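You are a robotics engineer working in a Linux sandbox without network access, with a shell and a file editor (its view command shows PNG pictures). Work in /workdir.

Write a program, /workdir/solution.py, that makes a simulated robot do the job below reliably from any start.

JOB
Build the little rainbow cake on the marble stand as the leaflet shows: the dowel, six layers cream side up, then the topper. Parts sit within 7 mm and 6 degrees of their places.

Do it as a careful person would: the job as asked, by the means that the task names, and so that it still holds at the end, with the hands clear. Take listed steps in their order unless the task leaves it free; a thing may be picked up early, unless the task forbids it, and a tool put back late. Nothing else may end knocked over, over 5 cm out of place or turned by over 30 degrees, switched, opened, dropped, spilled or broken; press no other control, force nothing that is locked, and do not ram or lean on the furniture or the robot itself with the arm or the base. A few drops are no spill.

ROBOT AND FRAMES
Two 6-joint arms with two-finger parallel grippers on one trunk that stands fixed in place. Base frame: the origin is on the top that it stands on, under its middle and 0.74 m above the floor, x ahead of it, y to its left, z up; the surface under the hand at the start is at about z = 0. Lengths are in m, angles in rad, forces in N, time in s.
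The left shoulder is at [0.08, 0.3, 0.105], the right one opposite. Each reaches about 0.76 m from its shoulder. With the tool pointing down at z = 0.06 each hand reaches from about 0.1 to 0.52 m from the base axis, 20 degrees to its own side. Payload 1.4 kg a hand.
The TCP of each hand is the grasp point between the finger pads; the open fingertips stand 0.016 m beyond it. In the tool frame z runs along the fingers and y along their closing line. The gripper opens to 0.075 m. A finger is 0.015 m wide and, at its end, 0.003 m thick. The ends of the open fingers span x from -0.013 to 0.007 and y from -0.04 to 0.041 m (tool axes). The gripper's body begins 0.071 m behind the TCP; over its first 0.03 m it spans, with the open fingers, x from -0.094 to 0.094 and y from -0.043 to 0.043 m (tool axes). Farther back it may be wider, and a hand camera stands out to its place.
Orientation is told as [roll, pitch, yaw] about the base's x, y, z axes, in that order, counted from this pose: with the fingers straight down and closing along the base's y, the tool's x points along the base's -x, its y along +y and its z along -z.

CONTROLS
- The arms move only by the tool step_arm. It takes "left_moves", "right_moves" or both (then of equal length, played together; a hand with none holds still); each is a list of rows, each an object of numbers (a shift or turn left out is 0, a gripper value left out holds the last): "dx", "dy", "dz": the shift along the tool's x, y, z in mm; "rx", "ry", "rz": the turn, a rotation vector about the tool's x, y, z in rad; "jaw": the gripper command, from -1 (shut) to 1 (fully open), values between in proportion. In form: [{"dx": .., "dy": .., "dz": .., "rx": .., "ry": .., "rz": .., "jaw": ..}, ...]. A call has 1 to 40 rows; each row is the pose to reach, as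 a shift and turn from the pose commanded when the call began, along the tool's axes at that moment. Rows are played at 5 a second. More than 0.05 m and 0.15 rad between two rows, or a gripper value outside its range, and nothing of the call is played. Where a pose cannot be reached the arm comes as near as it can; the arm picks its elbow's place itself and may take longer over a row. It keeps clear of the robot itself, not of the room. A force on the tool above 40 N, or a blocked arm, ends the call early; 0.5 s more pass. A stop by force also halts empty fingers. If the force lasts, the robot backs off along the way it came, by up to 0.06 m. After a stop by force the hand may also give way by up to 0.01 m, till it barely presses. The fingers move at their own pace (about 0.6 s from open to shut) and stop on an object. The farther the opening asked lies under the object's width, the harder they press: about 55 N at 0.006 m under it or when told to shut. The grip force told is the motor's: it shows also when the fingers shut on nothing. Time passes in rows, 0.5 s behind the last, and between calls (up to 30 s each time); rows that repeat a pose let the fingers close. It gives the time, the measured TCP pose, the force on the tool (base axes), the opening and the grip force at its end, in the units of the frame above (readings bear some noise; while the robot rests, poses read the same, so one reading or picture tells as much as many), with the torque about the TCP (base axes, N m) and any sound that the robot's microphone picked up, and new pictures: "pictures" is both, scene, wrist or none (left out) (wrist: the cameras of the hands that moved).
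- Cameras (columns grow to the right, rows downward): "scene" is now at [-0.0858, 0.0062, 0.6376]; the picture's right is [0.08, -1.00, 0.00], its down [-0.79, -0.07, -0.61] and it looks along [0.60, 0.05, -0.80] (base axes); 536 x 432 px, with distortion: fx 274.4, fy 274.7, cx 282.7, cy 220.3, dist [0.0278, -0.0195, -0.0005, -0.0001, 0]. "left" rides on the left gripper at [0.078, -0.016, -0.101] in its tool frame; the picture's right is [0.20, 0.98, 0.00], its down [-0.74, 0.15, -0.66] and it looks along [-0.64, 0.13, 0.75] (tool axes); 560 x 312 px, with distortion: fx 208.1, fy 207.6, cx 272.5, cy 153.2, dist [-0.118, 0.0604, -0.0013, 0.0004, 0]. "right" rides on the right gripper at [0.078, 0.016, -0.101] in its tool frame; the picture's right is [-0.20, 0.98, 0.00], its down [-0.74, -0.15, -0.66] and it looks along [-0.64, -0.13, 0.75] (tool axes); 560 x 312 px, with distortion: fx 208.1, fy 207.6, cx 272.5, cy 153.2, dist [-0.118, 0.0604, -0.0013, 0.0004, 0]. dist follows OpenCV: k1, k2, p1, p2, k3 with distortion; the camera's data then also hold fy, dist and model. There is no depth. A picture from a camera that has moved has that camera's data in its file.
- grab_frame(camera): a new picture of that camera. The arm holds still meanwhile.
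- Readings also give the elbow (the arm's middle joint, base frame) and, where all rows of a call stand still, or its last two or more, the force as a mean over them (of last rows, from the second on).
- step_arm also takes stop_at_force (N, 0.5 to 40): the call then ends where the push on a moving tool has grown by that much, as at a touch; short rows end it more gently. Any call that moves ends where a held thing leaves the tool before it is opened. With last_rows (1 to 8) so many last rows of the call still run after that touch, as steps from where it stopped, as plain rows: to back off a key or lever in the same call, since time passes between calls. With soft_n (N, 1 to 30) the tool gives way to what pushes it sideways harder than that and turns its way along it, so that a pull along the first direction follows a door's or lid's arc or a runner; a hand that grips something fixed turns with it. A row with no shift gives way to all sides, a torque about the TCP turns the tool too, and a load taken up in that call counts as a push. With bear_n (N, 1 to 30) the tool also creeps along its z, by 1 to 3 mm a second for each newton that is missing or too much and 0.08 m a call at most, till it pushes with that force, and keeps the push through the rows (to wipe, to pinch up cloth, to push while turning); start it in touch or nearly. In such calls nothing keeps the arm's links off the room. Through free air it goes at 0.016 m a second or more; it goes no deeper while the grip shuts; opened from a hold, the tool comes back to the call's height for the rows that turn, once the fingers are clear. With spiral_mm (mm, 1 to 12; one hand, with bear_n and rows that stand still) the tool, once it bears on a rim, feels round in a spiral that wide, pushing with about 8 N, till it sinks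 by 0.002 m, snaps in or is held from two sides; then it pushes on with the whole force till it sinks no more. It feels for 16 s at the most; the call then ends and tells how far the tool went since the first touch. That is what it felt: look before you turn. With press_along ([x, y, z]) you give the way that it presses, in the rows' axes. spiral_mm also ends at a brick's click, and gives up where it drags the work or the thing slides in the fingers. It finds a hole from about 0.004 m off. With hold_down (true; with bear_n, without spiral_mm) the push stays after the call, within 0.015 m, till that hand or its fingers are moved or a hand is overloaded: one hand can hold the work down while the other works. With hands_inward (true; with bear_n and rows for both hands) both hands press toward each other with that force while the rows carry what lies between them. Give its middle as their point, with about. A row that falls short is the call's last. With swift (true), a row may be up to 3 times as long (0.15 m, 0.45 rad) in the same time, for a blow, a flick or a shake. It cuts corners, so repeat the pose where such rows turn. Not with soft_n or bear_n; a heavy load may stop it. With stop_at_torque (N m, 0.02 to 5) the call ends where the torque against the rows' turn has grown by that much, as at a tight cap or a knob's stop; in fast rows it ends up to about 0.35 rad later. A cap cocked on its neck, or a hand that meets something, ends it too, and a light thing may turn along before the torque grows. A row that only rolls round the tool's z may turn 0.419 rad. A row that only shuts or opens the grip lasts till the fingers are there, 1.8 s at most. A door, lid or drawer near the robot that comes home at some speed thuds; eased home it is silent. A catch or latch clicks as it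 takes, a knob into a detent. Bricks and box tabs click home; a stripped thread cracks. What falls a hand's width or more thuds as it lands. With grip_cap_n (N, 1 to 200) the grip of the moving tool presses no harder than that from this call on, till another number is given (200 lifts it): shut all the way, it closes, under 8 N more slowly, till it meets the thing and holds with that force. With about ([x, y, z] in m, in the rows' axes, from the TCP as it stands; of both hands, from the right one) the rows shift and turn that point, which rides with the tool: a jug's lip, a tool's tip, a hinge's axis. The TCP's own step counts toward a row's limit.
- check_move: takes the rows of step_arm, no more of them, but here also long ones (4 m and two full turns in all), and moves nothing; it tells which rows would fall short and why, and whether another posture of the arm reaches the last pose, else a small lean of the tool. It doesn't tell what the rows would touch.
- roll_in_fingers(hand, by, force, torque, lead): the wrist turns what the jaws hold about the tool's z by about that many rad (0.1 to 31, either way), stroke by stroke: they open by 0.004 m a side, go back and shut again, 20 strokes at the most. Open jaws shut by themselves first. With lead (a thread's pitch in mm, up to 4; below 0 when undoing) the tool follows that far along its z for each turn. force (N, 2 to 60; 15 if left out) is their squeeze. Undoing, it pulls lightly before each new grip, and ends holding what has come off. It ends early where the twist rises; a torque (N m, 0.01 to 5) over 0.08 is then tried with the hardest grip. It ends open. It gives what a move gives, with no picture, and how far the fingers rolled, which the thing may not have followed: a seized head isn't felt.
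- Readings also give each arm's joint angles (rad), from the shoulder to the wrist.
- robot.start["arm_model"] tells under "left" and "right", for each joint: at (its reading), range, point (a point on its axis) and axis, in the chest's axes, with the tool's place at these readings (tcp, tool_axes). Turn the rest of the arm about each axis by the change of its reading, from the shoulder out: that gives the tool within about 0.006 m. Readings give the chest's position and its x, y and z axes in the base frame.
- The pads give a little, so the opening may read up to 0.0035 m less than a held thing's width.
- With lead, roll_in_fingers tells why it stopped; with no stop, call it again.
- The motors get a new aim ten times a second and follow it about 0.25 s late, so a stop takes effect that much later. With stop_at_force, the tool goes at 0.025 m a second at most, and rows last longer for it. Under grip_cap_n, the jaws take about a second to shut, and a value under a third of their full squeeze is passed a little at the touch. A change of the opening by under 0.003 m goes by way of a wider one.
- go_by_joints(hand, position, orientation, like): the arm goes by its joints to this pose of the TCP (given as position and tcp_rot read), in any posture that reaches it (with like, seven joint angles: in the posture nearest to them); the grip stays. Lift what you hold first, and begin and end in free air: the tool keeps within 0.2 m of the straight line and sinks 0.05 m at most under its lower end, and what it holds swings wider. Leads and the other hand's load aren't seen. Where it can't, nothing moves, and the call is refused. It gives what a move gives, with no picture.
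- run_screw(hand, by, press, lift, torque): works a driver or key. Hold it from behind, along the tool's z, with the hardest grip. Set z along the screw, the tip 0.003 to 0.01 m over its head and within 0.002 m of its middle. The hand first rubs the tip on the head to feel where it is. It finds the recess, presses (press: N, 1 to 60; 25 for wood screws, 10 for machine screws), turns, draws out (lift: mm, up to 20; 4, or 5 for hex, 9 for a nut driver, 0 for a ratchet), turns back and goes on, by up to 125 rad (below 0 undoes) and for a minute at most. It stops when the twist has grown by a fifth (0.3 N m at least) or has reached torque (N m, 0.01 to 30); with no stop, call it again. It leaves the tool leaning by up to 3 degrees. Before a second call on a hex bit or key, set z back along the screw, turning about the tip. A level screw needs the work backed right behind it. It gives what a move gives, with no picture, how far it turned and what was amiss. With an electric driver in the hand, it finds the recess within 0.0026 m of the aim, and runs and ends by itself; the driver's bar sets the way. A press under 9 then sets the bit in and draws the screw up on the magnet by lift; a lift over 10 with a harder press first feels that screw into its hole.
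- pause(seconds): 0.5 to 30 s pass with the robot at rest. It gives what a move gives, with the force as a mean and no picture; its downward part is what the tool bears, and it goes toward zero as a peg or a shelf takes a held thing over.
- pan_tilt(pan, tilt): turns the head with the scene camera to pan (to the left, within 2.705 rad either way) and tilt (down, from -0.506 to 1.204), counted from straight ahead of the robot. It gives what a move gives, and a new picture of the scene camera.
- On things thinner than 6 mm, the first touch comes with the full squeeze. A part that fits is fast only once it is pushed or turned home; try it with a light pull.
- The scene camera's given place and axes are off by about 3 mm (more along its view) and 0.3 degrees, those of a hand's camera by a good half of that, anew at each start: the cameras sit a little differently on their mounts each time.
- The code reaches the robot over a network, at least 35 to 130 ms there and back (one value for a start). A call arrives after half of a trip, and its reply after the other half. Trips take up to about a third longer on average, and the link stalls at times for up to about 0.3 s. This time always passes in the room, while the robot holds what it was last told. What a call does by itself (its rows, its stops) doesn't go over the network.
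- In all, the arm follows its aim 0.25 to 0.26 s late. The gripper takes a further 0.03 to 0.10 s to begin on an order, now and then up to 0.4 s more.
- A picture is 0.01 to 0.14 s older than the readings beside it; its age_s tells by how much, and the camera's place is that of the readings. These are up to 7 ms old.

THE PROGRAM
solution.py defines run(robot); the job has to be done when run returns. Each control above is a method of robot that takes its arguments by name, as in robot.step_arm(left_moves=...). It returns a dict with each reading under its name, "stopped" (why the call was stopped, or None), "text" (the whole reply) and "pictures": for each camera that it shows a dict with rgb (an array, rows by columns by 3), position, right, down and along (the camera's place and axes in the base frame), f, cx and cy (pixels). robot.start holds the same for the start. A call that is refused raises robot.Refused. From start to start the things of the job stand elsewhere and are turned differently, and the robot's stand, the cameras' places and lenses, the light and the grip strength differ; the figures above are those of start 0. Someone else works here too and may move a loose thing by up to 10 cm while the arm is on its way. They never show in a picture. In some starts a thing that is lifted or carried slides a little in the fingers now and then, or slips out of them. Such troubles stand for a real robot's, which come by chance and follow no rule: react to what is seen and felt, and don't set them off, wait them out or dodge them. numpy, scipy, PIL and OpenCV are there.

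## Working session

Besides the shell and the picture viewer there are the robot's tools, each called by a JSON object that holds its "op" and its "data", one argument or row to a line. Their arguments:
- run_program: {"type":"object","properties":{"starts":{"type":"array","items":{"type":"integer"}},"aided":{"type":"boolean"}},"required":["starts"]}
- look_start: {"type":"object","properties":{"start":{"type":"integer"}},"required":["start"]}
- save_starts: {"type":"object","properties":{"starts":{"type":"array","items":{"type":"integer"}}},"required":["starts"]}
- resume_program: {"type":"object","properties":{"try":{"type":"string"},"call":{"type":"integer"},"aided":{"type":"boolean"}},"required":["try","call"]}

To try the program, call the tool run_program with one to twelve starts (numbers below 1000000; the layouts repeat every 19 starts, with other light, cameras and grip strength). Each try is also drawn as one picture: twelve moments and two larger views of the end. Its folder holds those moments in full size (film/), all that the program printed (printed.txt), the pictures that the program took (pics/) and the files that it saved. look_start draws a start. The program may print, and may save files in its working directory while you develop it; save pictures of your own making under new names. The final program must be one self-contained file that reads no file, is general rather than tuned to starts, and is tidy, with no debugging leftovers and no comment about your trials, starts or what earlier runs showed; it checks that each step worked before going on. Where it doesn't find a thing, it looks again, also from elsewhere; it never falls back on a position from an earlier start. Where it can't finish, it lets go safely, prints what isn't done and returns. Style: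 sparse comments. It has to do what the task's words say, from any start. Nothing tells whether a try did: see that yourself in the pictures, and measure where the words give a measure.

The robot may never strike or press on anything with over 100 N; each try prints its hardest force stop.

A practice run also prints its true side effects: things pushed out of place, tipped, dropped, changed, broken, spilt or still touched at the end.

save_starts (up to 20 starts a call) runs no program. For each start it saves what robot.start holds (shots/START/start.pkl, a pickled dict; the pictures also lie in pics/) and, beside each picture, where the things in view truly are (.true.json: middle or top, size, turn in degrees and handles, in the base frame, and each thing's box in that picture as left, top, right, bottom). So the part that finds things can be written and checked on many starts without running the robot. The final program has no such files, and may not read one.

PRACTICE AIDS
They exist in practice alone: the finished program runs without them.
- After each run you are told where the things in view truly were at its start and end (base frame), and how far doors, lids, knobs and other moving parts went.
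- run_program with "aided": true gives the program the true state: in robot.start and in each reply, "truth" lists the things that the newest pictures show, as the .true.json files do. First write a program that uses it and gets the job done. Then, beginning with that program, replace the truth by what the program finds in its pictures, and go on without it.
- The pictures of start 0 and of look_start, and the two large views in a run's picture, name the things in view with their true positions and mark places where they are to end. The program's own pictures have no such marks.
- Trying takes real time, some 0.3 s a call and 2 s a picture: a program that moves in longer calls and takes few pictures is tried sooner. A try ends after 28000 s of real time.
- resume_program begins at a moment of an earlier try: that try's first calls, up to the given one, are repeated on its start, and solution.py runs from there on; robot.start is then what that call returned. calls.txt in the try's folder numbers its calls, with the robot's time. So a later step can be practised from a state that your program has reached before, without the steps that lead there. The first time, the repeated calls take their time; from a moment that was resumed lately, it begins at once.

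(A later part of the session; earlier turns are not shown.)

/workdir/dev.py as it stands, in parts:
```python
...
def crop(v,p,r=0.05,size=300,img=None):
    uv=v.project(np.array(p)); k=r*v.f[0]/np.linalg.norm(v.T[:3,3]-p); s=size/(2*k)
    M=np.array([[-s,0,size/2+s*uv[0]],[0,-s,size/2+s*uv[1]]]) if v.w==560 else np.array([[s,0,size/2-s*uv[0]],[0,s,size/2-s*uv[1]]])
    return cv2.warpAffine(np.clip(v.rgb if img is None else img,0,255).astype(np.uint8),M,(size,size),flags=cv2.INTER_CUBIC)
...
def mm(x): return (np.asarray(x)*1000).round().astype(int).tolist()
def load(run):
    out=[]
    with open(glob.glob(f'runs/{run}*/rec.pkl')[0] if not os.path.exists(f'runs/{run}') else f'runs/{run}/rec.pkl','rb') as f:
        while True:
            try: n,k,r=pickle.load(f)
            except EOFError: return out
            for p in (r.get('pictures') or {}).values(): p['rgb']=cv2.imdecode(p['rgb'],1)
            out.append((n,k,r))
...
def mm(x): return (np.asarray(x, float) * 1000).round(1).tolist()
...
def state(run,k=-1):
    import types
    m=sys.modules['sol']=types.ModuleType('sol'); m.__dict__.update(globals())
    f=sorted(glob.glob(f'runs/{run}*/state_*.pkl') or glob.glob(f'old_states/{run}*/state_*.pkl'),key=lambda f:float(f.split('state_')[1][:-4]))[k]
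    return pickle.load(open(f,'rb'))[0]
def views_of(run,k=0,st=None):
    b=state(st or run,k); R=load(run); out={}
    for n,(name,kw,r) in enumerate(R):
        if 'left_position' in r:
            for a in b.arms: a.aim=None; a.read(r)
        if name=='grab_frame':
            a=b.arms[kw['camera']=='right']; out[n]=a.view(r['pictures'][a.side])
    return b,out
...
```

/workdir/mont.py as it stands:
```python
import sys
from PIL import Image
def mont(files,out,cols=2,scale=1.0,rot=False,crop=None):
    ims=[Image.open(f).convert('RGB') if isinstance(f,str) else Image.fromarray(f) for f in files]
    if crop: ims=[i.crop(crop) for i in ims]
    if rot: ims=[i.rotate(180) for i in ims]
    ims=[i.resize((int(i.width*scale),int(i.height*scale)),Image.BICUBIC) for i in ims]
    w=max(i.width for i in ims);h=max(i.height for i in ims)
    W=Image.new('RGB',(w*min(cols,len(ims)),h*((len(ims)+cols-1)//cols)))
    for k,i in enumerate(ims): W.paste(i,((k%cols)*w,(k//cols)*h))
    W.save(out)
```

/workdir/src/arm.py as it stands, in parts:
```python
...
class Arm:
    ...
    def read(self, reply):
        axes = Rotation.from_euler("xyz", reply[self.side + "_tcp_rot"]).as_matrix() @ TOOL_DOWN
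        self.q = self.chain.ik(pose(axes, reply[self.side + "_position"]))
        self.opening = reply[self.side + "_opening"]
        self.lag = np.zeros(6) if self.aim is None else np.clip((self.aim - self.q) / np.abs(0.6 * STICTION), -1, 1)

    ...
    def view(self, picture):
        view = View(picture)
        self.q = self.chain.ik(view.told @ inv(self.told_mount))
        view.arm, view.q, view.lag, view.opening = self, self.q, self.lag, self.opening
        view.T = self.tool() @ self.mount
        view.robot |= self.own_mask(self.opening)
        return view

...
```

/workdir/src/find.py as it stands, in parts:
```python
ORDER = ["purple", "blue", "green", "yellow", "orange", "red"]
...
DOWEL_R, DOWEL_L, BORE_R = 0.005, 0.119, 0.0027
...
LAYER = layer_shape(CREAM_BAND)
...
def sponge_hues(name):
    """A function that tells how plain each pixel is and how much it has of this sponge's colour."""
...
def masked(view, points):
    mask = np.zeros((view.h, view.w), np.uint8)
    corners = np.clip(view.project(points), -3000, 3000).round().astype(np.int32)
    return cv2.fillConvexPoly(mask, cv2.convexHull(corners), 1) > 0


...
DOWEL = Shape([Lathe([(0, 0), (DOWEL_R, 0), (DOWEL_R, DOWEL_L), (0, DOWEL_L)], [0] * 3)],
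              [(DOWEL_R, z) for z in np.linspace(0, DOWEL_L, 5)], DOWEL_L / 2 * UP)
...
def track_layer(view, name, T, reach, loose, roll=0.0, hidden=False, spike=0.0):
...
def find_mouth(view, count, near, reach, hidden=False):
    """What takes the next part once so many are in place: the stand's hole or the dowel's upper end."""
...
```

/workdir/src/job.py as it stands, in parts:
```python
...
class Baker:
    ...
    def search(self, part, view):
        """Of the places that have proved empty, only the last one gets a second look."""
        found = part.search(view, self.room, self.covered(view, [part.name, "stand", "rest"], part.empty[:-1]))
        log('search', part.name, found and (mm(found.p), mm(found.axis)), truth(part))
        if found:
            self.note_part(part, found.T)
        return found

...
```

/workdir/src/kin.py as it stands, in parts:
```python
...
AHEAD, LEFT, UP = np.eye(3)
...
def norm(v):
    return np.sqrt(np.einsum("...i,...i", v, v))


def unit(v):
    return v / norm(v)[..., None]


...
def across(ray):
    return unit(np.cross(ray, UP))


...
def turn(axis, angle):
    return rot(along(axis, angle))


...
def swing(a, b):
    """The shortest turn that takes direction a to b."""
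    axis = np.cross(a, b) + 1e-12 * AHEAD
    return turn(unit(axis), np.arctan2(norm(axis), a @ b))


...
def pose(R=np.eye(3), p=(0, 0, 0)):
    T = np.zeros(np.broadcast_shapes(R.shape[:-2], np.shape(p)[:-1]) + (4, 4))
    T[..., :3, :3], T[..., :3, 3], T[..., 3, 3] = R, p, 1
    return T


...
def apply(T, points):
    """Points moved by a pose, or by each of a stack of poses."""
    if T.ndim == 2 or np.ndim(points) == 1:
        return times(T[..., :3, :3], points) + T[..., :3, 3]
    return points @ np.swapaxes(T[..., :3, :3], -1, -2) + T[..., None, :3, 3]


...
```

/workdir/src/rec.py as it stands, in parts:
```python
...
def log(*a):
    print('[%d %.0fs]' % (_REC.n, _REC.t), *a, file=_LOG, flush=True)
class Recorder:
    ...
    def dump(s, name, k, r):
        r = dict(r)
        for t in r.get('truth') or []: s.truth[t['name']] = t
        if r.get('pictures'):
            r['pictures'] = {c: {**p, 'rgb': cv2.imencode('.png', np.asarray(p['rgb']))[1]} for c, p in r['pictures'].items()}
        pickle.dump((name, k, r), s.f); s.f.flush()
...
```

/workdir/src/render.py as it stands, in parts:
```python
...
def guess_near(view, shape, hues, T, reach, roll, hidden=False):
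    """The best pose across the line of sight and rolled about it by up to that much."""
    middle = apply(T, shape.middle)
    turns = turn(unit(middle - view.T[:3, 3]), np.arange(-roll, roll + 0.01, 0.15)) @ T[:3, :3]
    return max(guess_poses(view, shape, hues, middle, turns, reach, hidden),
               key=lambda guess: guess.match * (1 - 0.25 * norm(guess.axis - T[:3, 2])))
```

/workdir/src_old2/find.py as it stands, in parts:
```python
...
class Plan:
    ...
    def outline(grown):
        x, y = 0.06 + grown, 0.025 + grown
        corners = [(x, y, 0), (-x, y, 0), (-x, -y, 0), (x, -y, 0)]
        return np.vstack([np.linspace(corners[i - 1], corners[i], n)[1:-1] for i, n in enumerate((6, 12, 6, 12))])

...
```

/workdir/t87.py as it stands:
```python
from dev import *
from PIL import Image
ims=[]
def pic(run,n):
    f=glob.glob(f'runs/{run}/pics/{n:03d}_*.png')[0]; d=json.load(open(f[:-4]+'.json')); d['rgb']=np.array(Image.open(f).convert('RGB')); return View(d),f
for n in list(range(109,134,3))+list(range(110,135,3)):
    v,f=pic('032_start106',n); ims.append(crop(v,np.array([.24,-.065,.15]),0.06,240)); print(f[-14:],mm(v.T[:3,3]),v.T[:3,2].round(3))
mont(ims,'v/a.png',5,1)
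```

```bash
cd /workdir && sed -i 's/list(range(109,134,3))+list(range(110,135,3))/[134,137,140,144,147,151,154,157,161,175,135,138,141,145,148,152,155,158,162,176]/' t87.py && python3 t87.py
```

```text
s/134_left.png [164.4, 26.4, 228.1] [ 0.509 -0.795 -0.328]
s/137_left.png [163.3, 28.0, 219.0] [ 0.524 -0.809 -0.266]
s/140_left.png [163.2, 27.3, 223.6] [ 0.517 -0.794 -0.32 ]
s/144_left.png [166.0, 25.1, 234.1] [ 0.501 -0.778 -0.38 ]
s/147_left.png [163.3, 27.6, 218.3] [ 0.519 -0.803 -0.292]
s/151_left.png [162.3, 28.1, 226.4] [ 0.517 -0.801 -0.302]
s/154_left.png [163.1, 28.3, 218.1] [ 0.522 -0.806 -0.279]
s/157_left.png [164.3, 27.2, 230.2] [ 0.51  -0.792 -0.335]
s/161_left.png [164.5, 28.7, 220.9] [ 0.519 -0.804 -0.29 ]
s/175_left.png [164.3, 22.8, 237.6] [ 0.502 -0.777 -0.38 ]
/135_right.png [41.2, -229.7, 234.3] [ 0.5    0.838 -0.221]
/138_right.png [41.1, -229.6, 234.8] [ 0.499  0.838 -0.22 ]
/141_right.png [41.2, -229.7, 235.0] [ 0.499  0.839 -0.218]
/145_right.png [41.1, -229.7, 235.3] [ 0.499  0.839 -0.217]
/148_right.png [41.0, -229.6, 235.9] [ 0.499  0.839 -0.216]
/152_right.png [40.9, -229.6, 236.2] [ 0.499  0.84  -0.216]
/155_right.png [40.9, -229.6, 236.4] [ 0.499  0.84  -0.215]
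/158_right.png [41.2, -229.8, 236.4] [ 0.499  0.84  -0.214]
/162_right.png [41.2, -229.8, 236.5] [ 0.499  0.84  -0.214]
/176_right.png [38.4, -233.3, 239.9] [ 0.513  0.83  -0.217]
```

View /workdir/v/a.png

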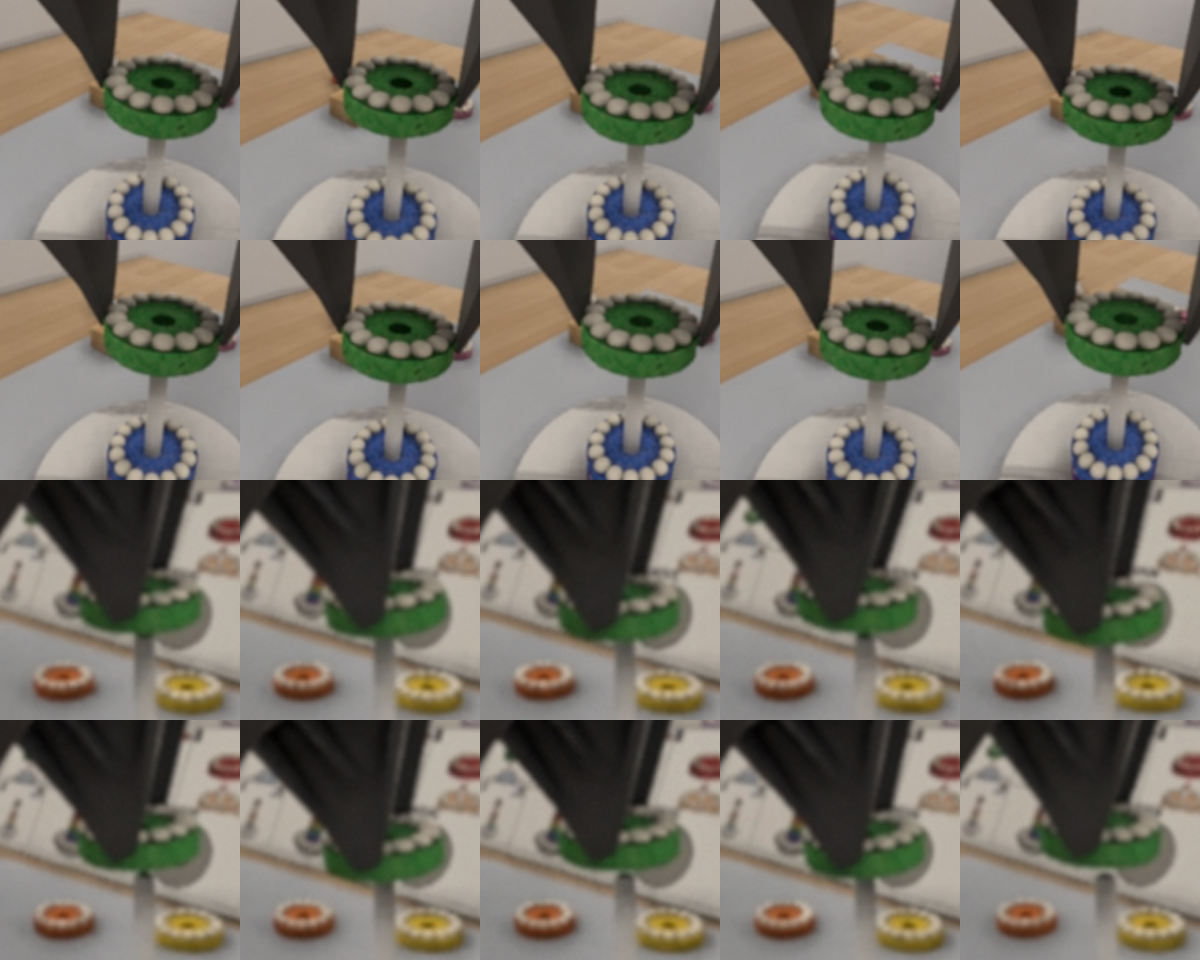

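```bash
cd /workdir && cat > t88.py <<'E'
from dev import *
from PIL import Image
def pic(run,n):
    f=glob.glob(f'runs/{run}/pics/{n:03d}_*.png')[0]; d=json.load(open(f[:-4]+'.json')); d['rgb']=np.array(Image.open(f).convert('RGB')); return d
b=state('033_start106',3); L,R=b.arms
T=pose(p=[.243,-.063,.148]); ims=[]
for n in [134,137,140,144,147,151,154,157,161,175,178,181,185,188]:
    L.opening=.055; R.opening=.004; L.lag=R.lag=np.zeros(6)
    v=L.view(pic('032_start106',n)); w=R.view(pic('032_start106',n+1))
    f=track_layer(v,'green',T,0.02,(0.004,0.1),0.45); f=track_layer(v,'green',f.T,0.02,(0.004,0.1),0.45)
    g=track_layer(w,'green',f.T,0.02,(0.004,0.1),0.45)
    m=[find_mouth(x,3,f.p-0.01*UP,0.02,ndimage.binary_dilation(masked(x,apply(y.T,LAYER.hull)),iterations=3)) for x,y in ((v,f),(w,g))]
    s=across(g.p-w.T[:3,3]); s0=across(f.p-v.T[:3,3])
    print(n,(L.q*1e3).round(),'hold',mm(f.axis[:2]),'watch',mm(g.axis[:2]),round(g.match,2),'tilt',mm([f.axis@s,g.axis@s]),'pos',mm([f.p@s,g.p@s,m[1].p@s]),mm([f.p@s0,m[0].p@s0]),'z',mm([f.p[2],g.p[2]]))
E
python3 t88.py
```

```text
134 [1130.  218. 1409.  979. 1532.   28.] hold [-19.7, 46.7] watch [0.0, -90.5] 0.89 tilt [-48.3, 69.1] pos [208.7, 207.4, 211.5] [-165.7, -166.4] z [150.1, 156.8]
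137 [1136.  160. 1508.  876. 1550.   27.] hold [-61.3, 92.2] watch [-80.4, 26.9] 0.91 tilt [-110.2, -71.5] pos [208.1, 209.9, 207.9] [-165.2, -164.5] z [148.5, 149.3]
140 [1137.  205. 1442.  953. 1549.   29.] hold [-37.5, 47.1] watch [-35.7, 84.2] 0.86 tilt [-60.2, -87.8] pos [205.7, 209.3, 209.1] [-164.5, -164.5] z [146.7, 150.2]
144 [1129.  270. 1328. 1064. 1533.   26.] hold [0.3, -6.5] watch [0.6, -140.8] 0.86 tilt [5.2, 107.5] pos [207.0, 207.0, 211.9] [-166.0, -164.6] z [150.0, 156.9]
147 [1137.  180. 1489.  901. 1548.   26.] hold [-50.4, 69.8] watch [-53.3, 6.1] 0.9 tilt [-85.9, -38.5] pos [207.1, 209.4, 208.5] [-165.1, -164.5] z [144.7, 147.6]
151 [1137.  189. 1448.  944. 1546.   29.] hold [-42.4, 63.2] watch [-42.5, -25.5] 0.91 tilt [-75.7, -7.7] pos [207.0, 208.0, 210.0] [-164.5, -164.6] z [151.6, 154.7]
154 [1138.  168. 1502.  887. 1554.   25.] hold [-60.2, 78.4] watch [-69.3, 52.4] 0.91 tilt [-98.8, -84.4] pos [206.9, 209.6, 208.3] [-165.1, -164.0] z [146.2, 148.2]
157 [1133.  223. 1396.  997. 1540.   25.] hold [-24.0, 37.7] watch [-3.9, -83.1] 0.9 tilt [-44.2, 60.9] pos [207.7, 207.5, 211.9] [-165.8, -166.0] z [151.4, 157.3]
161 [1134.  179. 1480.  910. 1550.   20.] hold [-55.2, 70.9] watch [-102.6, 68.3] 0.87 tilt [-89.8, -117.6] pos [206.5, 210.1, 208.4] [-166.6, -164.6] z [147.7, 149.5]
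175 [1138.  281. 1300. 1083. 1542.   29.] hold [-3.4, -9.4] watch [16.6, -136.0] 0.88 tilt [5.0, 114.4] pos [207.7, 208.3, 212.3] [-163.2, -164.3] z [153.2, 160.1]
178 [1139.  170. 1498.  893. 1555.   24.] hold [-59.9, 76.2] watch [-32.3, 44.0] 0.88 tilt [-96.9, -54.5] pos [206.5, 210.7, 209.5] [-165.1, -164.9] z [146.6, 150.3]
181 [1132.  194. 1443.  954. 1546.   25.] hold [-40.7, 55.8] watch [-47.0, -98.8] 0.9 tilt [-68.9, 44.9] pos [207.6, 208.2, 211.5] [-166.4, -163.8] z [150.8, 156.7]
185 [1137.  161. 1506.  885. 1550.   28.] hold [-57.7, 85.6] watch [-103.2, 109.0] 0.84 tilt [-102.8, -149.7] pos [206.7, 210.7, 208.8] [-164.9, -164.7] z [148.0, 151.1]
188 [1129.  303. 1282. 1102. 1535.   28.] hold [9.8, -26.2] watch [25.9, -198.1] 0.86 tilt [26.3, 167.6] pos [208.1, 208.1, 211.8] [-165.0, -164.1] z [149.8, 159.5]
```

```bash
cd /workdir && cat > t89.py <<'E'
import glob,re,numpy as np
rows=[];seqs=[]
for f in sorted(glob.glob('runs/*/log.txt')):
    run=f.split('/')[1]
    if run<'022': continue
    L=open(f).read().split('\n'); name=None; H=[]
    for i,l in enumerate(L):
        m=re.search(r'choose (\w+)',l)
        if m: name=m.group(1)
        if 'seat cost' in l: H=[]; seqs.append([])
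        m=re.search(r'(\w+) held (\[.*?\]) (\[.*?\]) (\S+) mouth (\[.*?\])',l)
        if m: H.append(np.array(eval(m.group(3)))[:2])
        if '] offset' in l and name not in('dowel','topper') and "('TRUE'" in l:
            ax=np.array(eval(re.search(r'axis (\[.*?\])',l).group(1))); t=eval(re.search(r"\('TRUE'.*?\)",l).group(0))
            rows.append([np.hypot(*H[-2]),np.hypot(*H[-1]),np.hypot(*ax),np.radians(t[2])*1e3,np.hypot(*(H[-1]-H[-2]))]); seqs[-1].append(np.r_[H[-2],H[-1],ax])
r=np.array(rows); print(len(r)); r=r[r[:,3]<400]
for k,n in enumerate(['holder','watcher','used']): e=r[:,k]-r[:,3]; print(n,e.mean().round(1),e.std().round(1),np.percentile(np.abs(e),[50,90,99,100]).round())
print('true',np.percentile(r[:,3],[50,90,99]),'diff',np.percentile(r[:,4],[50,90,99]))
E
python3 t89.py
```

```text
531
holder 28.8 21.0 [31. 53. 73. 89.]
watcher 18.4 22.1 [ 18.  45.  73. 186.]
used -5.4 13.8 [10. 21. 47. 80.]
true [17.45329252 34.90658504 52.35987756] diff [ 69.85878613  98.10249742 122.66454039]
```

```bash
cd /workdir && cat > t90.py <<'E'
from dev import *
import re
S=[]
for f in sorted(glob.glob('runs/*/log.txt')):
    run=f.split('/')[1]
    if run<'022' or not os.path.exists(f'runs/{run}/rec.pkl') or not glob.glob(f'runs/{run}/state*'): continue
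    L=open(f).read().split('\n'); name=None; H=[]; out=[]; k=0
    for i,l in enumerate(L):
        m=re.search(r'choose (\w+)',l)
        if m: name=m.group(1)
        if 'seat cost' in l: k+=1
        m=re.search(r'(\w+) held (\[.*?\]) (\[.*?\]) (\S+) mouth (\[.*?\])',l)
        if m: H.append((int(l[1:].split()[0]),pose(swing(UP,unit(np.array(eval(m.group(3))))),np.array(eval(m.group(2)))/1e3),np.array(eval(m.group(5)))/1e3))
        if '] offset' in l and name in ORDER and "('TRUE'" in l:
            t=[eval(x) for x in re.findall(r"\('TRUE'.*?\)",l)]
            out.append((k,name,H[-2],H[-1],t,np.array(eval(re.search(r'offset (\[.*?\])',l).group(1)))))
    if not out: continue
    b,V=views_of(run,-1)
    for k,name,h,w,t,off in out:
        vs=[V[h[0]],V[w[0]]]
        for v in vs: v.arm=None; v.rgb=v.rgb.astype(np.float16)
        S.append((run,k,name,h,w,t,off,vs))
pickle.dump(S,open('layer_seqs.pkl','wb')); print(len(S))
E
python3 t90.py; cat > t91.py <<'E'
from dev import *
S=pickle.load(open('layer_seqs.pkl','rb')); rows=[]
for run,k,name,h,w,t,off,vs in S:
    rays=[x[1][:3,3]-v.T[:3,3] for x,v in zip((h,w),vs)]
    ax=unit(np.cross(*np.cross([h[1][:3,2],w[1][:3,2]],rays))); ax*=np.sign(ax[2])
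    fw=unit(rays[0]*[1,1,0]); fw1=unit(rays[1]*[1,1,0])
    rows.append((ORDER.index(name),-unit(rays[0])[2],(h[1][:3,2]-ax)@fw,(w[1][:3,2]-ax)@fw1))
r=np.array(rows)
for k in range(6): x=r[r[:,0]==k]; print(ORDER[k],len(x),x[:,2].mean().round(3),x[:,2].std().round(3),x[:,3].mean().round(3),x[:,3].std().round(3))
for lo in np.arange(0.2,0.95,0.1):
    x=r[(r[:,1]>lo)&(r[:,1]<=lo+.1)]
    if len(x): print(lo.round(1),len(x),x[:,2].mean().round(3),x[:,2].std().round(3))
E
python3 t91.py
```

```text
465
purple 94 -0.035 0.036 -0.013 0.035
blue 81 -0.048 0.025 -0.026 0.022
green 78 -0.05 0.025 -0.017 0.021
yellow 85 -0.061 0.015 -0.036 0.024
orange 57 -0.056 0.017 -0.032 0.017
red 70 -0.062 0.02 -0.023 0.02
0.2 3 -0.029 0.03
0.3 99 -0.055 0.021
0.4 204 -0.049 0.026
0.5 139 -0.053 0.029
0.6 14 -0.052 0.016
```

```bash
cd /workdir && cat > t92.py <<'E'
from dev import *
import collections
def log(*a): pass
S=pickle.load(open('layer_seqs.pkl','rb')); part=int(sys.argv[1])
G=collections.defaultdict(list); conv=[]; rolls=[]
for i,(run,k,name,h,w,t,off,vs) in enumerate(S):
    for v in vs: v.rgb=v.rgb.astype(np.float32)
    v0,v1=vs; s0=across(h[1][:3,3]-v0.T[:3,3]); s1=across(w[1][:3,3]-v1.T[:3,3])
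    R=turn(s0,-0.052)@h[1][:3,:3]
    if part==0:
        T=pose(R,w[1][:3,3]+np.random.default_rng(i).normal(0,.0015,3))
        a=track_layer(v1,name,T,0.014,(0.004,0.1),0.45); b=track_layer(v1,name,T,0.014,(0.004,0.01),0)
        g=guess_near(v1,LAYER,sponge_hues(name),T,0.014,0.45); rolls.append(round(float((g.axis-T[:3,2])@s1),1))
        if a and b: G[run,k].append([(x.p-h[1][:3,3])@s1 for x in (a,b)]+[(a.axis-T[:3,2])@s1,(b.axis-T[:3,2])@s1,a.match,b.match])
        else: print('lost',run,w[0],bool(a),bool(b))
    elif i%5==0:
        row=[]
        for d in (-0.6,-0.35,-0.15,0.15,0.35,0.6):
            mid=apply(h[1],LAYER.middle); Rd=turn(s0,d)@R
            f=track_layer(v0,name,pose(Rd,mid-Rd@LAYER.middle),0.014,(0.004,0.1),0.45)
            row.append(np.nan if not f else norm(f.axis-h[1][:3,2]))
        conv.append(row)
    S[i]=None
if part==0:
    d=np.vstack([np.array(x)[:,:2]-np.mean(x,0)[:2] for x in G.values() if len(x)>1]); print('pos noise',d.std(0)*1e3,np.abs(d).max(0)*1e3)
    A=np.vstack(list(G.values())); print('diff',np.std(A[:,0]-A[:,1])*1e3,np.abs(A[:,0]-A[:,1]).max()*1e3,'tilt',A[:,2:4].std(0),np.abs(A[:,2:4]).max(0),'match',A[:,4:].mean(0),A[:,4:].min(0)); print(collections.Counter(rolls))
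else:
    c=np.array(conv); print('lost',np.isnan(c).mean(0),'wrong',(c>0.06).mean(0),np.nanmedian(c,0))
E
(timeout 570 python3 t92.py 0 > o0.txt &  timeout 570 python3 t92.py 1 > o1.txt; wait); cat o0.txt o1.txt
```

```text
pos noise [0.5804 0.5228] [2.4468 2.3634]
diff 0.2453060105364628 1.422438068730737 tilt [0.025  0.0212] [0.1398 0.0703] match [0.8845 0.8818] [0.7159 0.7126]
Counter({-0.0: 461, 0.1: 2, -0.1: 2})
[0]       reject purple 137 0.56 [70.6146 51.4749 71.5829]
[0]       reject purple 137 0.49 [73.1188 52.955  75.0204]
[0]       reject purple 124 0.47 [76.3944 58.12   71.1995]
[0]       reject purple 124 0.47 [84.9202 64.7045 76.0361]
[0]       reject green 230 0.57 [61.2592 86.6452 50.6729]
[0]       reject green 230 0.57 [60.9401 86.5348 50.4214]
[0]       reject green 292 0.57 [ 61.8853 102.3973  52.504 ]
[0]       reject orange 200 0.57 [129.9313  80.3417  47.5743]
[0]       reject orange 200 0.58 [129.9765  80.4075  47.6454]
[0]       reject purple 167 0.24 [87.3883 63.9808 92.2311]
[0]       reject purple 167 0.33 [90.111  66.3352 95.1851]
[0]       reject purple 245 0.59 [ 94.1721  62.7336 105.96  ]
[0]       reject blue 204 0.53 [ 72.257   84.132  115.3711]
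[0]       reject blue 204 0.35 [ 70.5016  81.0814 109.4325]
[0]       reject blue 266 0.6 [ 65.2249  82.0079 123.4841]
[0]       reject blue 43 0.22 [ 89.8502  91.7598 108.2441]
[0]       reject yellow 237 0.4 [149.8527 126.295   48.1679]
[0]       reject yellow 237 0.32 [140.6548 118.8111  47.2108]
[0]       reject red 160 0.32 [123.2735  67.1728  58.5247]
[0]       reject red 160 0.36 [120.3775  65.7997  57.2979]
[0]       reject red 219 0.59 [134.1332  52.5154  44.3682]
[0]       reject red 219 0.56 [132.591   50.8453  42.7773]
[0]       reject blue 147 0.34 [63.2083 72.5176 98.1739]
[0]       reject blue 147 0.4 [64.2889 73.2031 97.8098]
[0]       reject blue 193 0.55 [ 53.2883  69.6898 109.8982]
[0]       reject blue 193 0.55 [ 48.4232  65.2751 106.0674]
[0]       reject green 173 0.4 [60.3948 85.1211 50.9074]
[0]       reject green 173 0.59 [52.2993 78.0318 44.4416]
[0]       reject orange 37 0.35 [118.5618  70.2171  37.7455]
[0]       reject blue 148 0.55 [58.6018 65.8945 87.5575]
[0]       reject blue 148 0.51 [66.1129 72.0263 90.2071]
[0]       reject blue 147 0.48 [ 58.7808  76.0312 120.353 ]
[0]       reject blue 57 0.21 [100.4873 105.5813 123.4934]
[0]       reject blue 57 0.45 [109.1184 111.8707 124.5947]
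[0]       reject yellow 227 0.44 [128.2724 105.6529  40.7035]
[0]       reject yellow 227 0.49 [123.471  101.5575  37.9848]
[0]       reject blue 87 0.54 [ 55.214   73.9014 120.3403]
[0]       reject blue 87 0.51 [ 59.4277  75.8482 117.345 ]
[0]       reject blue 174 0.53 [ 61.3264  77.1519 117.273 ]
[0]       reject blue 174 0.44 [ 59.2318  76.2435 119.2391]
[0]       reject blue 69 0.3 [ 64.8939  74.6635 102.3275]
[0]       reject blue 69 0.39 [ 68.2185  77.1591 103.8793]
[0]       reject green 169 0.32 [ 72.0778 101.7413  63.8422]
[0]       reject green 169 0.41 [68.2602 96.8007 60.2817]
[0]       reject green 215 0.59 [53.984  98.8537 49.2617]
[0]       reject green 215 0.55 [54.716  97.8625 49.3704]
[0]       reject orange 121 0.47 [145.823   76.7833  31.5663]
[0]       reject orange 121 0.47 [146.2517  78.7534  34.3109]
[0]       reject orange 205 0.59 [150.565   87.7168  45.8063]
[0]       reject orange 205 0.47 [146.3165  79.0293  34.6992]
[0]       reject purple 143 0.45 [103.5751  75.284  109.581 ]
[0]       reject purple 143 0.59 [87.9298 63.5137 93.0254]
[0]       reject purple 194 0.55 [ 98.1405  61.8181 113.4581]
[0]       reject purple 194 0.56 [ 95.9846  62.1514 109.6192]
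[0]       reject green 171 0.39 [ 70.6484 101.7434  60.7152]
[0]       reject green 171 0.3 [68.8278 96.1793 58.7845]
[0]       reject green 233 0.59 [53.3068 98.9253 46.9877]
[0]       reject green 233 0.58 [52.2565 97.8434 45.9765]
[0]       reject red 95 0.51 [139.2439  57.0894  47.5612]
[0]       reject red 95 0.51 [129.0112  47.3413  38.6737]
[0]       reject red 156 0.55 [139.1808  63.5858  54.16  ]
[0]       reject red 156 0.5 [128.2584  46.5441  37.9811]
[0]       reject blue 130 0.5 [ 82.4628  91.3396 119.5558]
[0]       reject blue 130 0.38 [ 78.9534  87.3582 113.4629]
[0]       reject purple 200 0.29 [83.9588 60.6853 88.8336]
[0]       reject purple 200 0.36 [86.2357 62.7107 91.5641]
[0]       reject purple 163 0.55 [78.5653 46.338  93.1504]
[0]       reject yellow 178 0.3 [156.6842 133.8495  60.8619]
[0]       reject yellow 178 0.39 [152.9431 129.8379  56.2887]
[0]       reject purple 43 0.55 [93.2878 78.8474 87.316 ]
[0]       reject purple 43 0.58 [91.9707 77.2364 86.482 ]
[0]       reject purple 112 0.6 [103.4436  71.1467 113.0573]
[0]       reject purple 112 0.5 [ 99.2992  65.6267 111.0366]
[0]       reject blue 92 0.59 [ 64.9484  82.0236 127.2284]
[0]       reject blue 92 0.57 [ 63.4586  80.6333 125.854 ]
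[0]       reject yellow 269 0.49 [122.4059 101.6846  37.2075]
[0]       reject yellow 269 0.49 [123.9724 103.0078  37.5948]
[0]       reject yellow 305 0.57 [157.6805 128.517   31.6235]
[0]       reject purple 98 0.55 [64.8932 48.3604 65.001 ]
[0]       reject purple 98 0.47 [86.4289 72.2948 79.6238]
[0]       reject purple 187 0.59 [104.0231  71.2641 112.6878]
[0]       reject purple 187 0.53 [ 88.4925  54.5152 100.4899]
[0]       reject green 178 0.36 [ 74.4141 104.9076  62.5594]
[0]       reject green 178 0.31 [ 73.6619 101.0009  61.629 ]
[0]       reject green 235 0.58 [ 55.9364 100.5804  47.3497]
[0]       reject orange 208 0.34 [148.5204  89.7392  49.8442]
[0]       reject orange 208 0.29 [137.9706  83.7001  46.9526]
[0]       reject orange 248 0.58 [162.565   85.2359  34.0492]
[0]       reject orange 248 0.54 [164.6332  85.864   33.8935]
[0]       reject blue 146 0.48 [57.3352 66.3485 85.1323]
[0]       reject blue 146 0.42 [61.0987 69.7689 90.8529]
[0]       reject blue 130 0.46 [ 55.554   72.9669 116.9182]
[0]       reject blue 34 0.21 [ 98.4985 104.0299 121.9503]
[0]       reject green 106 0.54 [ 60.9925 102.5236  53.934 ]
[0]       reject green 106 0.51 [58.5291 99.8424 51.7847]
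[0]       reject orange 144 0.49 [110.5316  68.0913  40.2617]
[0]       reject orange 144 0.41 [117.6393  73.6488  44.442 ]
[0]       reject orange 113 0.47 [138.8977  72.8031  30.5932]
[0]       reject red 155 0.27 [124.0303  63.7962  54.437 ]
[0]       reject red 155 0.28 [121.934   63.3268  54.0897]
[0]       reject red 208 0.54 [138.6561  52.4053  43.4432]
[0]       reject red 208 0.54 [135.3126  48.2513  39.5655]
[0]       reject blue 136 0.37 [ 78.3267  89.2872 120.8305]
[0]       reject blue 136 0.42 [ 77.5444  87.295  116.0572]
[0]       reject blue 194 0.53 [ 59.9101  78.4042 125.9069]
[0]       reject blue 194 0.53 [ 58.1914  76.3093 123.006 ]
[0]       reject yellow 293 0.48 [137.1555 113.7671  42.992 ]
[0]       reject yellow 293 0.48 [136.888  113.5556  42.9987]
[0]       reject yellow 308 0.58 [165.526  134.5576  33.8492]
[0]       reject red 161 0.38 [134.478   54.5538  44.3789]
[0]       reject red 161 0.49 [132.5271  49.7206  39.3823]
[0]       reject yellow 317 0.46 [116.1055  95.4095  33.4995]
[0]       reject yellow 317 0.5 [116.351   95.6408  33.8027]
[0]       reject red 272 0.55 [101.5754  45.9301  37.6147]
[0]       reject red 272 0.5 [103.1422  46.6057  38.2079]
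[0]       reject red 256 0.6 [119.3788  38.6725  30.4038]
[0]       reject red 294 0.53 [123.7118  45.4563  36.7478]
[0]       reject green 162 0.33 [69.2133 98.1084 58.2802]
[0]       reject green 162 0.33 [72.9366 92.8621 57.2444]
[0]       reject green 219 0.54 [55.6641 97.0943 46.5042]
[0]       reject green 219 0.52 [59.4921 94.4743 47.5534]
[0]       reject orange 106 0.51 [172.4242  92.041   39.324 ]
[0]       reject orange 106 0.52 [172.9933  95.1072  43.6724]
[0]       reject orange 152 0.59 [173.8613 100.3658  51.1011]
[0]       reject orange 152 0.54 [174.4795  97.37    46.2531]
[0]       reject red 180 0.26 [114.3654  58.6666  49.3429]
[0]       reject red 180 0.35 [108.7015  52.2096  43.4504]
[0]       reject red 211 0.55 [126.0155  43.3359  34.5159]
[0]       reject red 211 0.5 [126.0958  44.8375  35.7405]
[0]       reject blue 156 0.33 [61.9216 70.6995 95.3406]
[0]       reject blue 156 0.39 [64.4883 73.2284 97.1188]
[0]       reject blue 198 0.57 [ 54.8031  70.7561 110.5623]
[0]       reject blue 198 0.46 [ 55.4679  72.0992 105.5127]
[0]       reject yellow 225 0.37 [126.864  104.6794  41.5167]
[0]       reject yellow 225 0.38 [124.0791 102.3623  39.9361]
[0]       reject purple 141 0.51 [76.1731 57.4263 76.0626]
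[0]       reject purple 141 0.48 [78.9618 60.3986 76.602 ]
[0]       reject purple 111 0.37 [90.8631 57.2016 98.4464]
[0]       reject purple 111 0.42 [ 93.7443  60.8949 100.827 ]
[0]       reject blue 163 0.19 [ 71.679   80.7702 107.2305]
[0]       reject blue 163 0.38 [ 72.3972  81.5317 108.1063]
[0]       reject blue 196 0.5 [ 61.5747  78.9285 123.5523]
[0]       reject blue 196 0.52 [ 54.7006  72.3808 117.7505]
[0]       reject yellow 310 0.42 [131.8124 108.813   39.2728]
[0]       reject yellow 310 0.41 [132.7778 109.597   39.2725]
[0]       reject yellow 286 0.58 [161.476  130.0602  28.9907]
[0]       reject red 124 0.33 [133.1053  67.8959  57.3325]
[0]       reject red 124 0.36 [134.3155  71.0919  60.4082]
[0]       reject red 188 0.53 [143.5453  55.597   45.7224]
[0]       reject red 188 0.5 [138.0392  49.1717  39.7318]
[0]       reject blue 117 0.46 [ 69.8317  85.8222 128.3745]
[0]       reject orange 31 0.32 [117.3242  70.6349  38.9719]
[0]       reject purple 100 0.58 [65.6657 46.5143 68.2   ]
[0]       reject purple 100 0.49 [84.9757 69.6069 80.4135]
[0]       reject blue 117 0.29 [ 90.8982  96.8443 119.3936]
[0]       reject blue 117 0.37 [ 83.0372  90.5065 116.8867]
[0]       reject blue 166 0.57 [ 63.4833  79.7636 125.5364]
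[0]       reject blue 166 0.57 [ 64.9824  80.4119 125.208 ]
[0]       reject yellow 209 0.57 [130.2998 109.1863  40.6099]
[0]       reject yellow 209 0.47 [116.18    96.7203  35.5859]
[0]       reject red 113 0.58 [82.6131 43.0679 35.5695]
[0]       reject red 113 0.6 [91.0093 46.3173 36.7999]
[0]       reject purple 119 0.3 [91.6304 71.2658 86.3343]
[0]       reject purple 119 0.52 [79.239  54.1701 80.8765]
[0]       reject purple 30 0.31 [77.9876 52.6684 76.2759]
[0]       reject green 235 0.56 [53.6451 78.3025 42.4182]
[0]       reject green 235 0.57 [54.1043 78.6917 42.8383]
[0]       reject green 263 0.57 [48.7729 90.0335 39.2174]
[0]       reject green 281 0.56 [57.357  95.0834 46.7508]
[0]       reject red 139 0.51 [147.6734  64.4578  53.4798]
[0]       reject red 139 0.49 [138.0583  50.2989  40.1885]
[0]       reject red 35 0.43 [114.2443  59.7615  48.3691]
[0]       reject red 35 0.41 [111.5285  57.6437  45.7879]
[0]       reject blue 90 0.59 [ 59.2051  76.5057 121.7716]
[0]       reject blue 90 0.56 [ 66.5429  82.506  124.8949]
[0]       reject blue 164 0.57 [ 65.7897  82.1956 125.4337]
[0]       reject blue 164 0.57 [ 68.7511  84.4871 126.2552]
[0]       reject green 185 0.54 [62.8814 86.1793 54.551 ]
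[0]       reject orange 247 0.34 [141.8519  87.6668  51.5948]
[0]       reject orange 247 0.35 [139.9771  86.4632  50.8362]
[0]       reject blue 139 0.35 [ 76.5275  86.6562 116.3198]
[0]       reject blue 139 0.42 [ 75.4801  84.8101 112.6695]
[0]       reject blue 187 0.57 [ 58.6921  77.4235 124.7568]
[0]       reject blue 187 0.58 [ 56.9934  75.5593 122.8127]
[0]       reject green 90 0.54 [ 62.4654 106.6099  53.8677]
[0]       reject green 90 0.52 [ 64.8072 108.1371  55.775 ]
[0]       reject blue 136 0.56 [ 51.5727  67.7163 109.4285]
[0]       reject blue 61 0.29 [103.0634 106.5963 120.9111]
[0]       reject blue 61 0.5 [110.3457 112.572  124.1719]
[0]       reject yellow 265 0.44 [137.1299 111.505   39.1474]
[0]       reject yellow 265 0.47 [133.3084 108.4558  37.7367]
[0]       reject green 185 0.29 [68.4609 95.5995 57.5178]
[0]       reject green 185 0.32 [67.9897 95.3471 57.1654]
[0]       reject green 235 0.56 [54.555  99.5742 47.2406]
[0]       reject green 235 0.55 [53.557  97.5409 45.9809]
[0]       reject yellow 212 0.51 [160.4449 135.1759  55.2987]
[0]       reject yellow 212 0.37 [143.4505 120.8468  50.6522]
[0]       reject yellow 247 0.59 [164.3473 134.942   36.2033]
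[0]       reject yellow 247 0.56 [159.444  131.1865  37.4496]
[0]       reject yellow 31 0.32 [145.2284 124.4107  59.942 ]
[0]       reject yellow 31 0.31 [147.7856 126.7385  66.6563]
[0]       reject purple 65 0.58 [116.7474  96.5198 111.093 ]
[0]       reject purple 65 0.57 [119.3164  99.9872 113.0196]
[0]       reject blue 142 0.54 [ 83.2838  94.6058 125.9262]
[0]       reject blue 142 0.4 [ 81.6308  91.565  119.8052]
[0]       reject yellow 164 0.37 [161.2792 135.399   57.1945]
[0]       reject yellow 164 0.38 [159.5094 133.7776  56.4304]
[0]       reject red 277 0.55 [108.6374  53.56    44.1912]
[0]       reject red 277 0.56 [110.567   54.3183  44.8634]
[0]       reject red 313 0.59 [135.2669  54.6176  44.4054]
[0]       reject green 93 0.59 [66.1969 90.0648 55.1932]
[0]       reject red 231 0.54 [125.6169  62.7886  52.0898]
[0]       reject red 231 0.54 [127.7759  62.9441  52.2467]
[0]       reject purple 71 0.5 [88.1576 50.547  96.4218]
[0]       reject purple 71 0.47 [84.7294 47.4193 93.5602]
[0]       reject purple 125 0.48 [87.3762 50.2584 95.559 ]
[0]       reject purple 125 0.48 [85.2923 47.9504 94.0009]
[0]       reject green 98 0.46 [52.3647 94.5055 42.0734]
[0]       reject green 98 0.46 [53.5464 95.8025 43.1387]
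[0]       reject green 159 0.47 [58.0273 97.8975 46.9265]
[0]       reject green 159 0.5 [61.3626 98.034  48.7701]
[0]       reject green 30 0.22 [64.2473 90.1464 51.7296]
[0]       reject green 30 0.47 [ 98.2577 107.9179  85.4315]
[0]       reject orange 116 0.51 [164.0638  84.758   32.6515]
[0]       reject orange 116 0.47 [162.1561  85.1104  34.403 ]
[0]       reject orange 172 0.57 [161.6179  88.0178  39.0359]
[0]       reject orange 172 0.5 [162.9927  85.9912  35.1885]
[0]       reject blue 132 0.25 [ 73.9434  82.9101 109.2043]
[0]       reject blue 132 0.34 [ 76.1562  84.4359 111.0125]
[0]       reject blue 192 0.57 [ 55.5891  71.863  116.0506]
[0]       reject blue 192 0.57 [ 55.8756  71.8047 115.7886]
[0]       reject yellow 215 0.53 [121.0533  99.9963  38.9618]
[0]       reject yellow 215 0.46 [111.2983  91.4832  35.4268]
[0]       reject red 108 0.6 [84.4773 48.5351 42.6885]
[0]       reject red 108 0.55 [92.6167 63.2117 54.8422]
[0]       reject red 133 0.54 [120.4574  48.3326  40.032 ]
[0]       reject red 133 0.59 [118.9632  44.4966  36.4994]
[0]       reject blue 164 0.36 [ 69.4608  78.9459 104.641 ]
[0]       reject blue 164 0.35 [ 69.9428  79.3759 105.2253]
[0]       reject blue 203 0.59 [ 51.6934  69.6943 112.6096]
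[0]       reject blue 203 0.55 [ 51.0937  68.8356 111.6968]
[0]       reject yellow 157 0.51 [125.437  105.9973  46.6289]
[0]       reject yellow 157 0.52 [134.7564 115.6066  58.4021]
[0]       reject yellow 160 0.48 [168.4235 139.0544  44.8095]
[0]       reject blue 158 0.44 [ 76.3188  84.8526 111.6062]
[0]       reject blue 158 0.42 [ 76.769   85.3582 112.2613]
[0]       reject yellow 238 0.37 [126.7533 105.215   40.9776]
[0]       reject yellow 238 0.4 [126.5804 104.8819  39.7097]
[0]       reject red 137 0.54 [134.5451  55.8703  45.6033]
[0]       reject red 137 0.54 [131.3992  51.1019  41.1878]
[0]       reject blue 65 0.59 [ 61.1962  77.2495 118.464 ]
[0]       reject blue 65 0.58 [ 60.9878  77.2578 118.9118]
[0]       reject yellow 185 0.55 [133.6363 110.2427  44.8763]
[0]       reject yellow 185 0.54 [117.1344  96.606   39.2187]
[0]       reject purple 139 0.54 [ 95.5997  64.3161 103.3707]
[0]       reject purple 139 0.39 [ 97.5002  70.4113 100.5718]
[0]       reject purple 51 0.29 [92.8273 61.3829 94.7454]
[0]       reject green 158 0.33 [ 80.0489 107.8377  68.7857]
[0]       reject green 158 0.32 [ 73.2409 101.6281  62.522 ]
[0]       reject green 212 0.6 [ 55.6337 101.327   48.3417]
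[0]       reject green 212 0.56 [ 56.9637 101.5452  49.2639]
[0]       reject yellow 196 0.3 [147.8609 125.0601  51.4735]
[0]       reject yellow 196 0.24 [137.4724 115.5809  46.0061]
[0]       reject yellow 229 0.57 [169.4302 139.955   37.9802]
[0]       reject yellow 229 0.57 [168.7746 139.5326  38.6815]
lost [0.8065 0.4194 0.     0.     0.     0.8172] wrong [0.1935 0.4731 0.172  0.0108 0.0215 0.0108] [0.6175 0.2956 0.005  0.0035 0.0041 0.0067]
```

```bash
cd /workdir && sed -i "/log('      reject'/d" src/find.py && cat >> t88.py <<'E'
    if n in (134,137,140,144):
        at=np.array([.24,-.065,.12]); im=outline(w,LAYER,g.T,0.07,450,at); im2=outline(w,DOWEL,m[1].T@pose(p=-DOWEL_L*UP),0.07,450,at,(0,0,255)); k=(im2==[0,0,255]).all(-1); im[k]=im2[k]; ims.append(im)
        if n<140: ims.append(crop(w,at,0.07,450))
    if n==144: break
mont(ims,'v/a.png',3,1)
E
python3 t88.py >/dev/null
```

```text
(no output)
```

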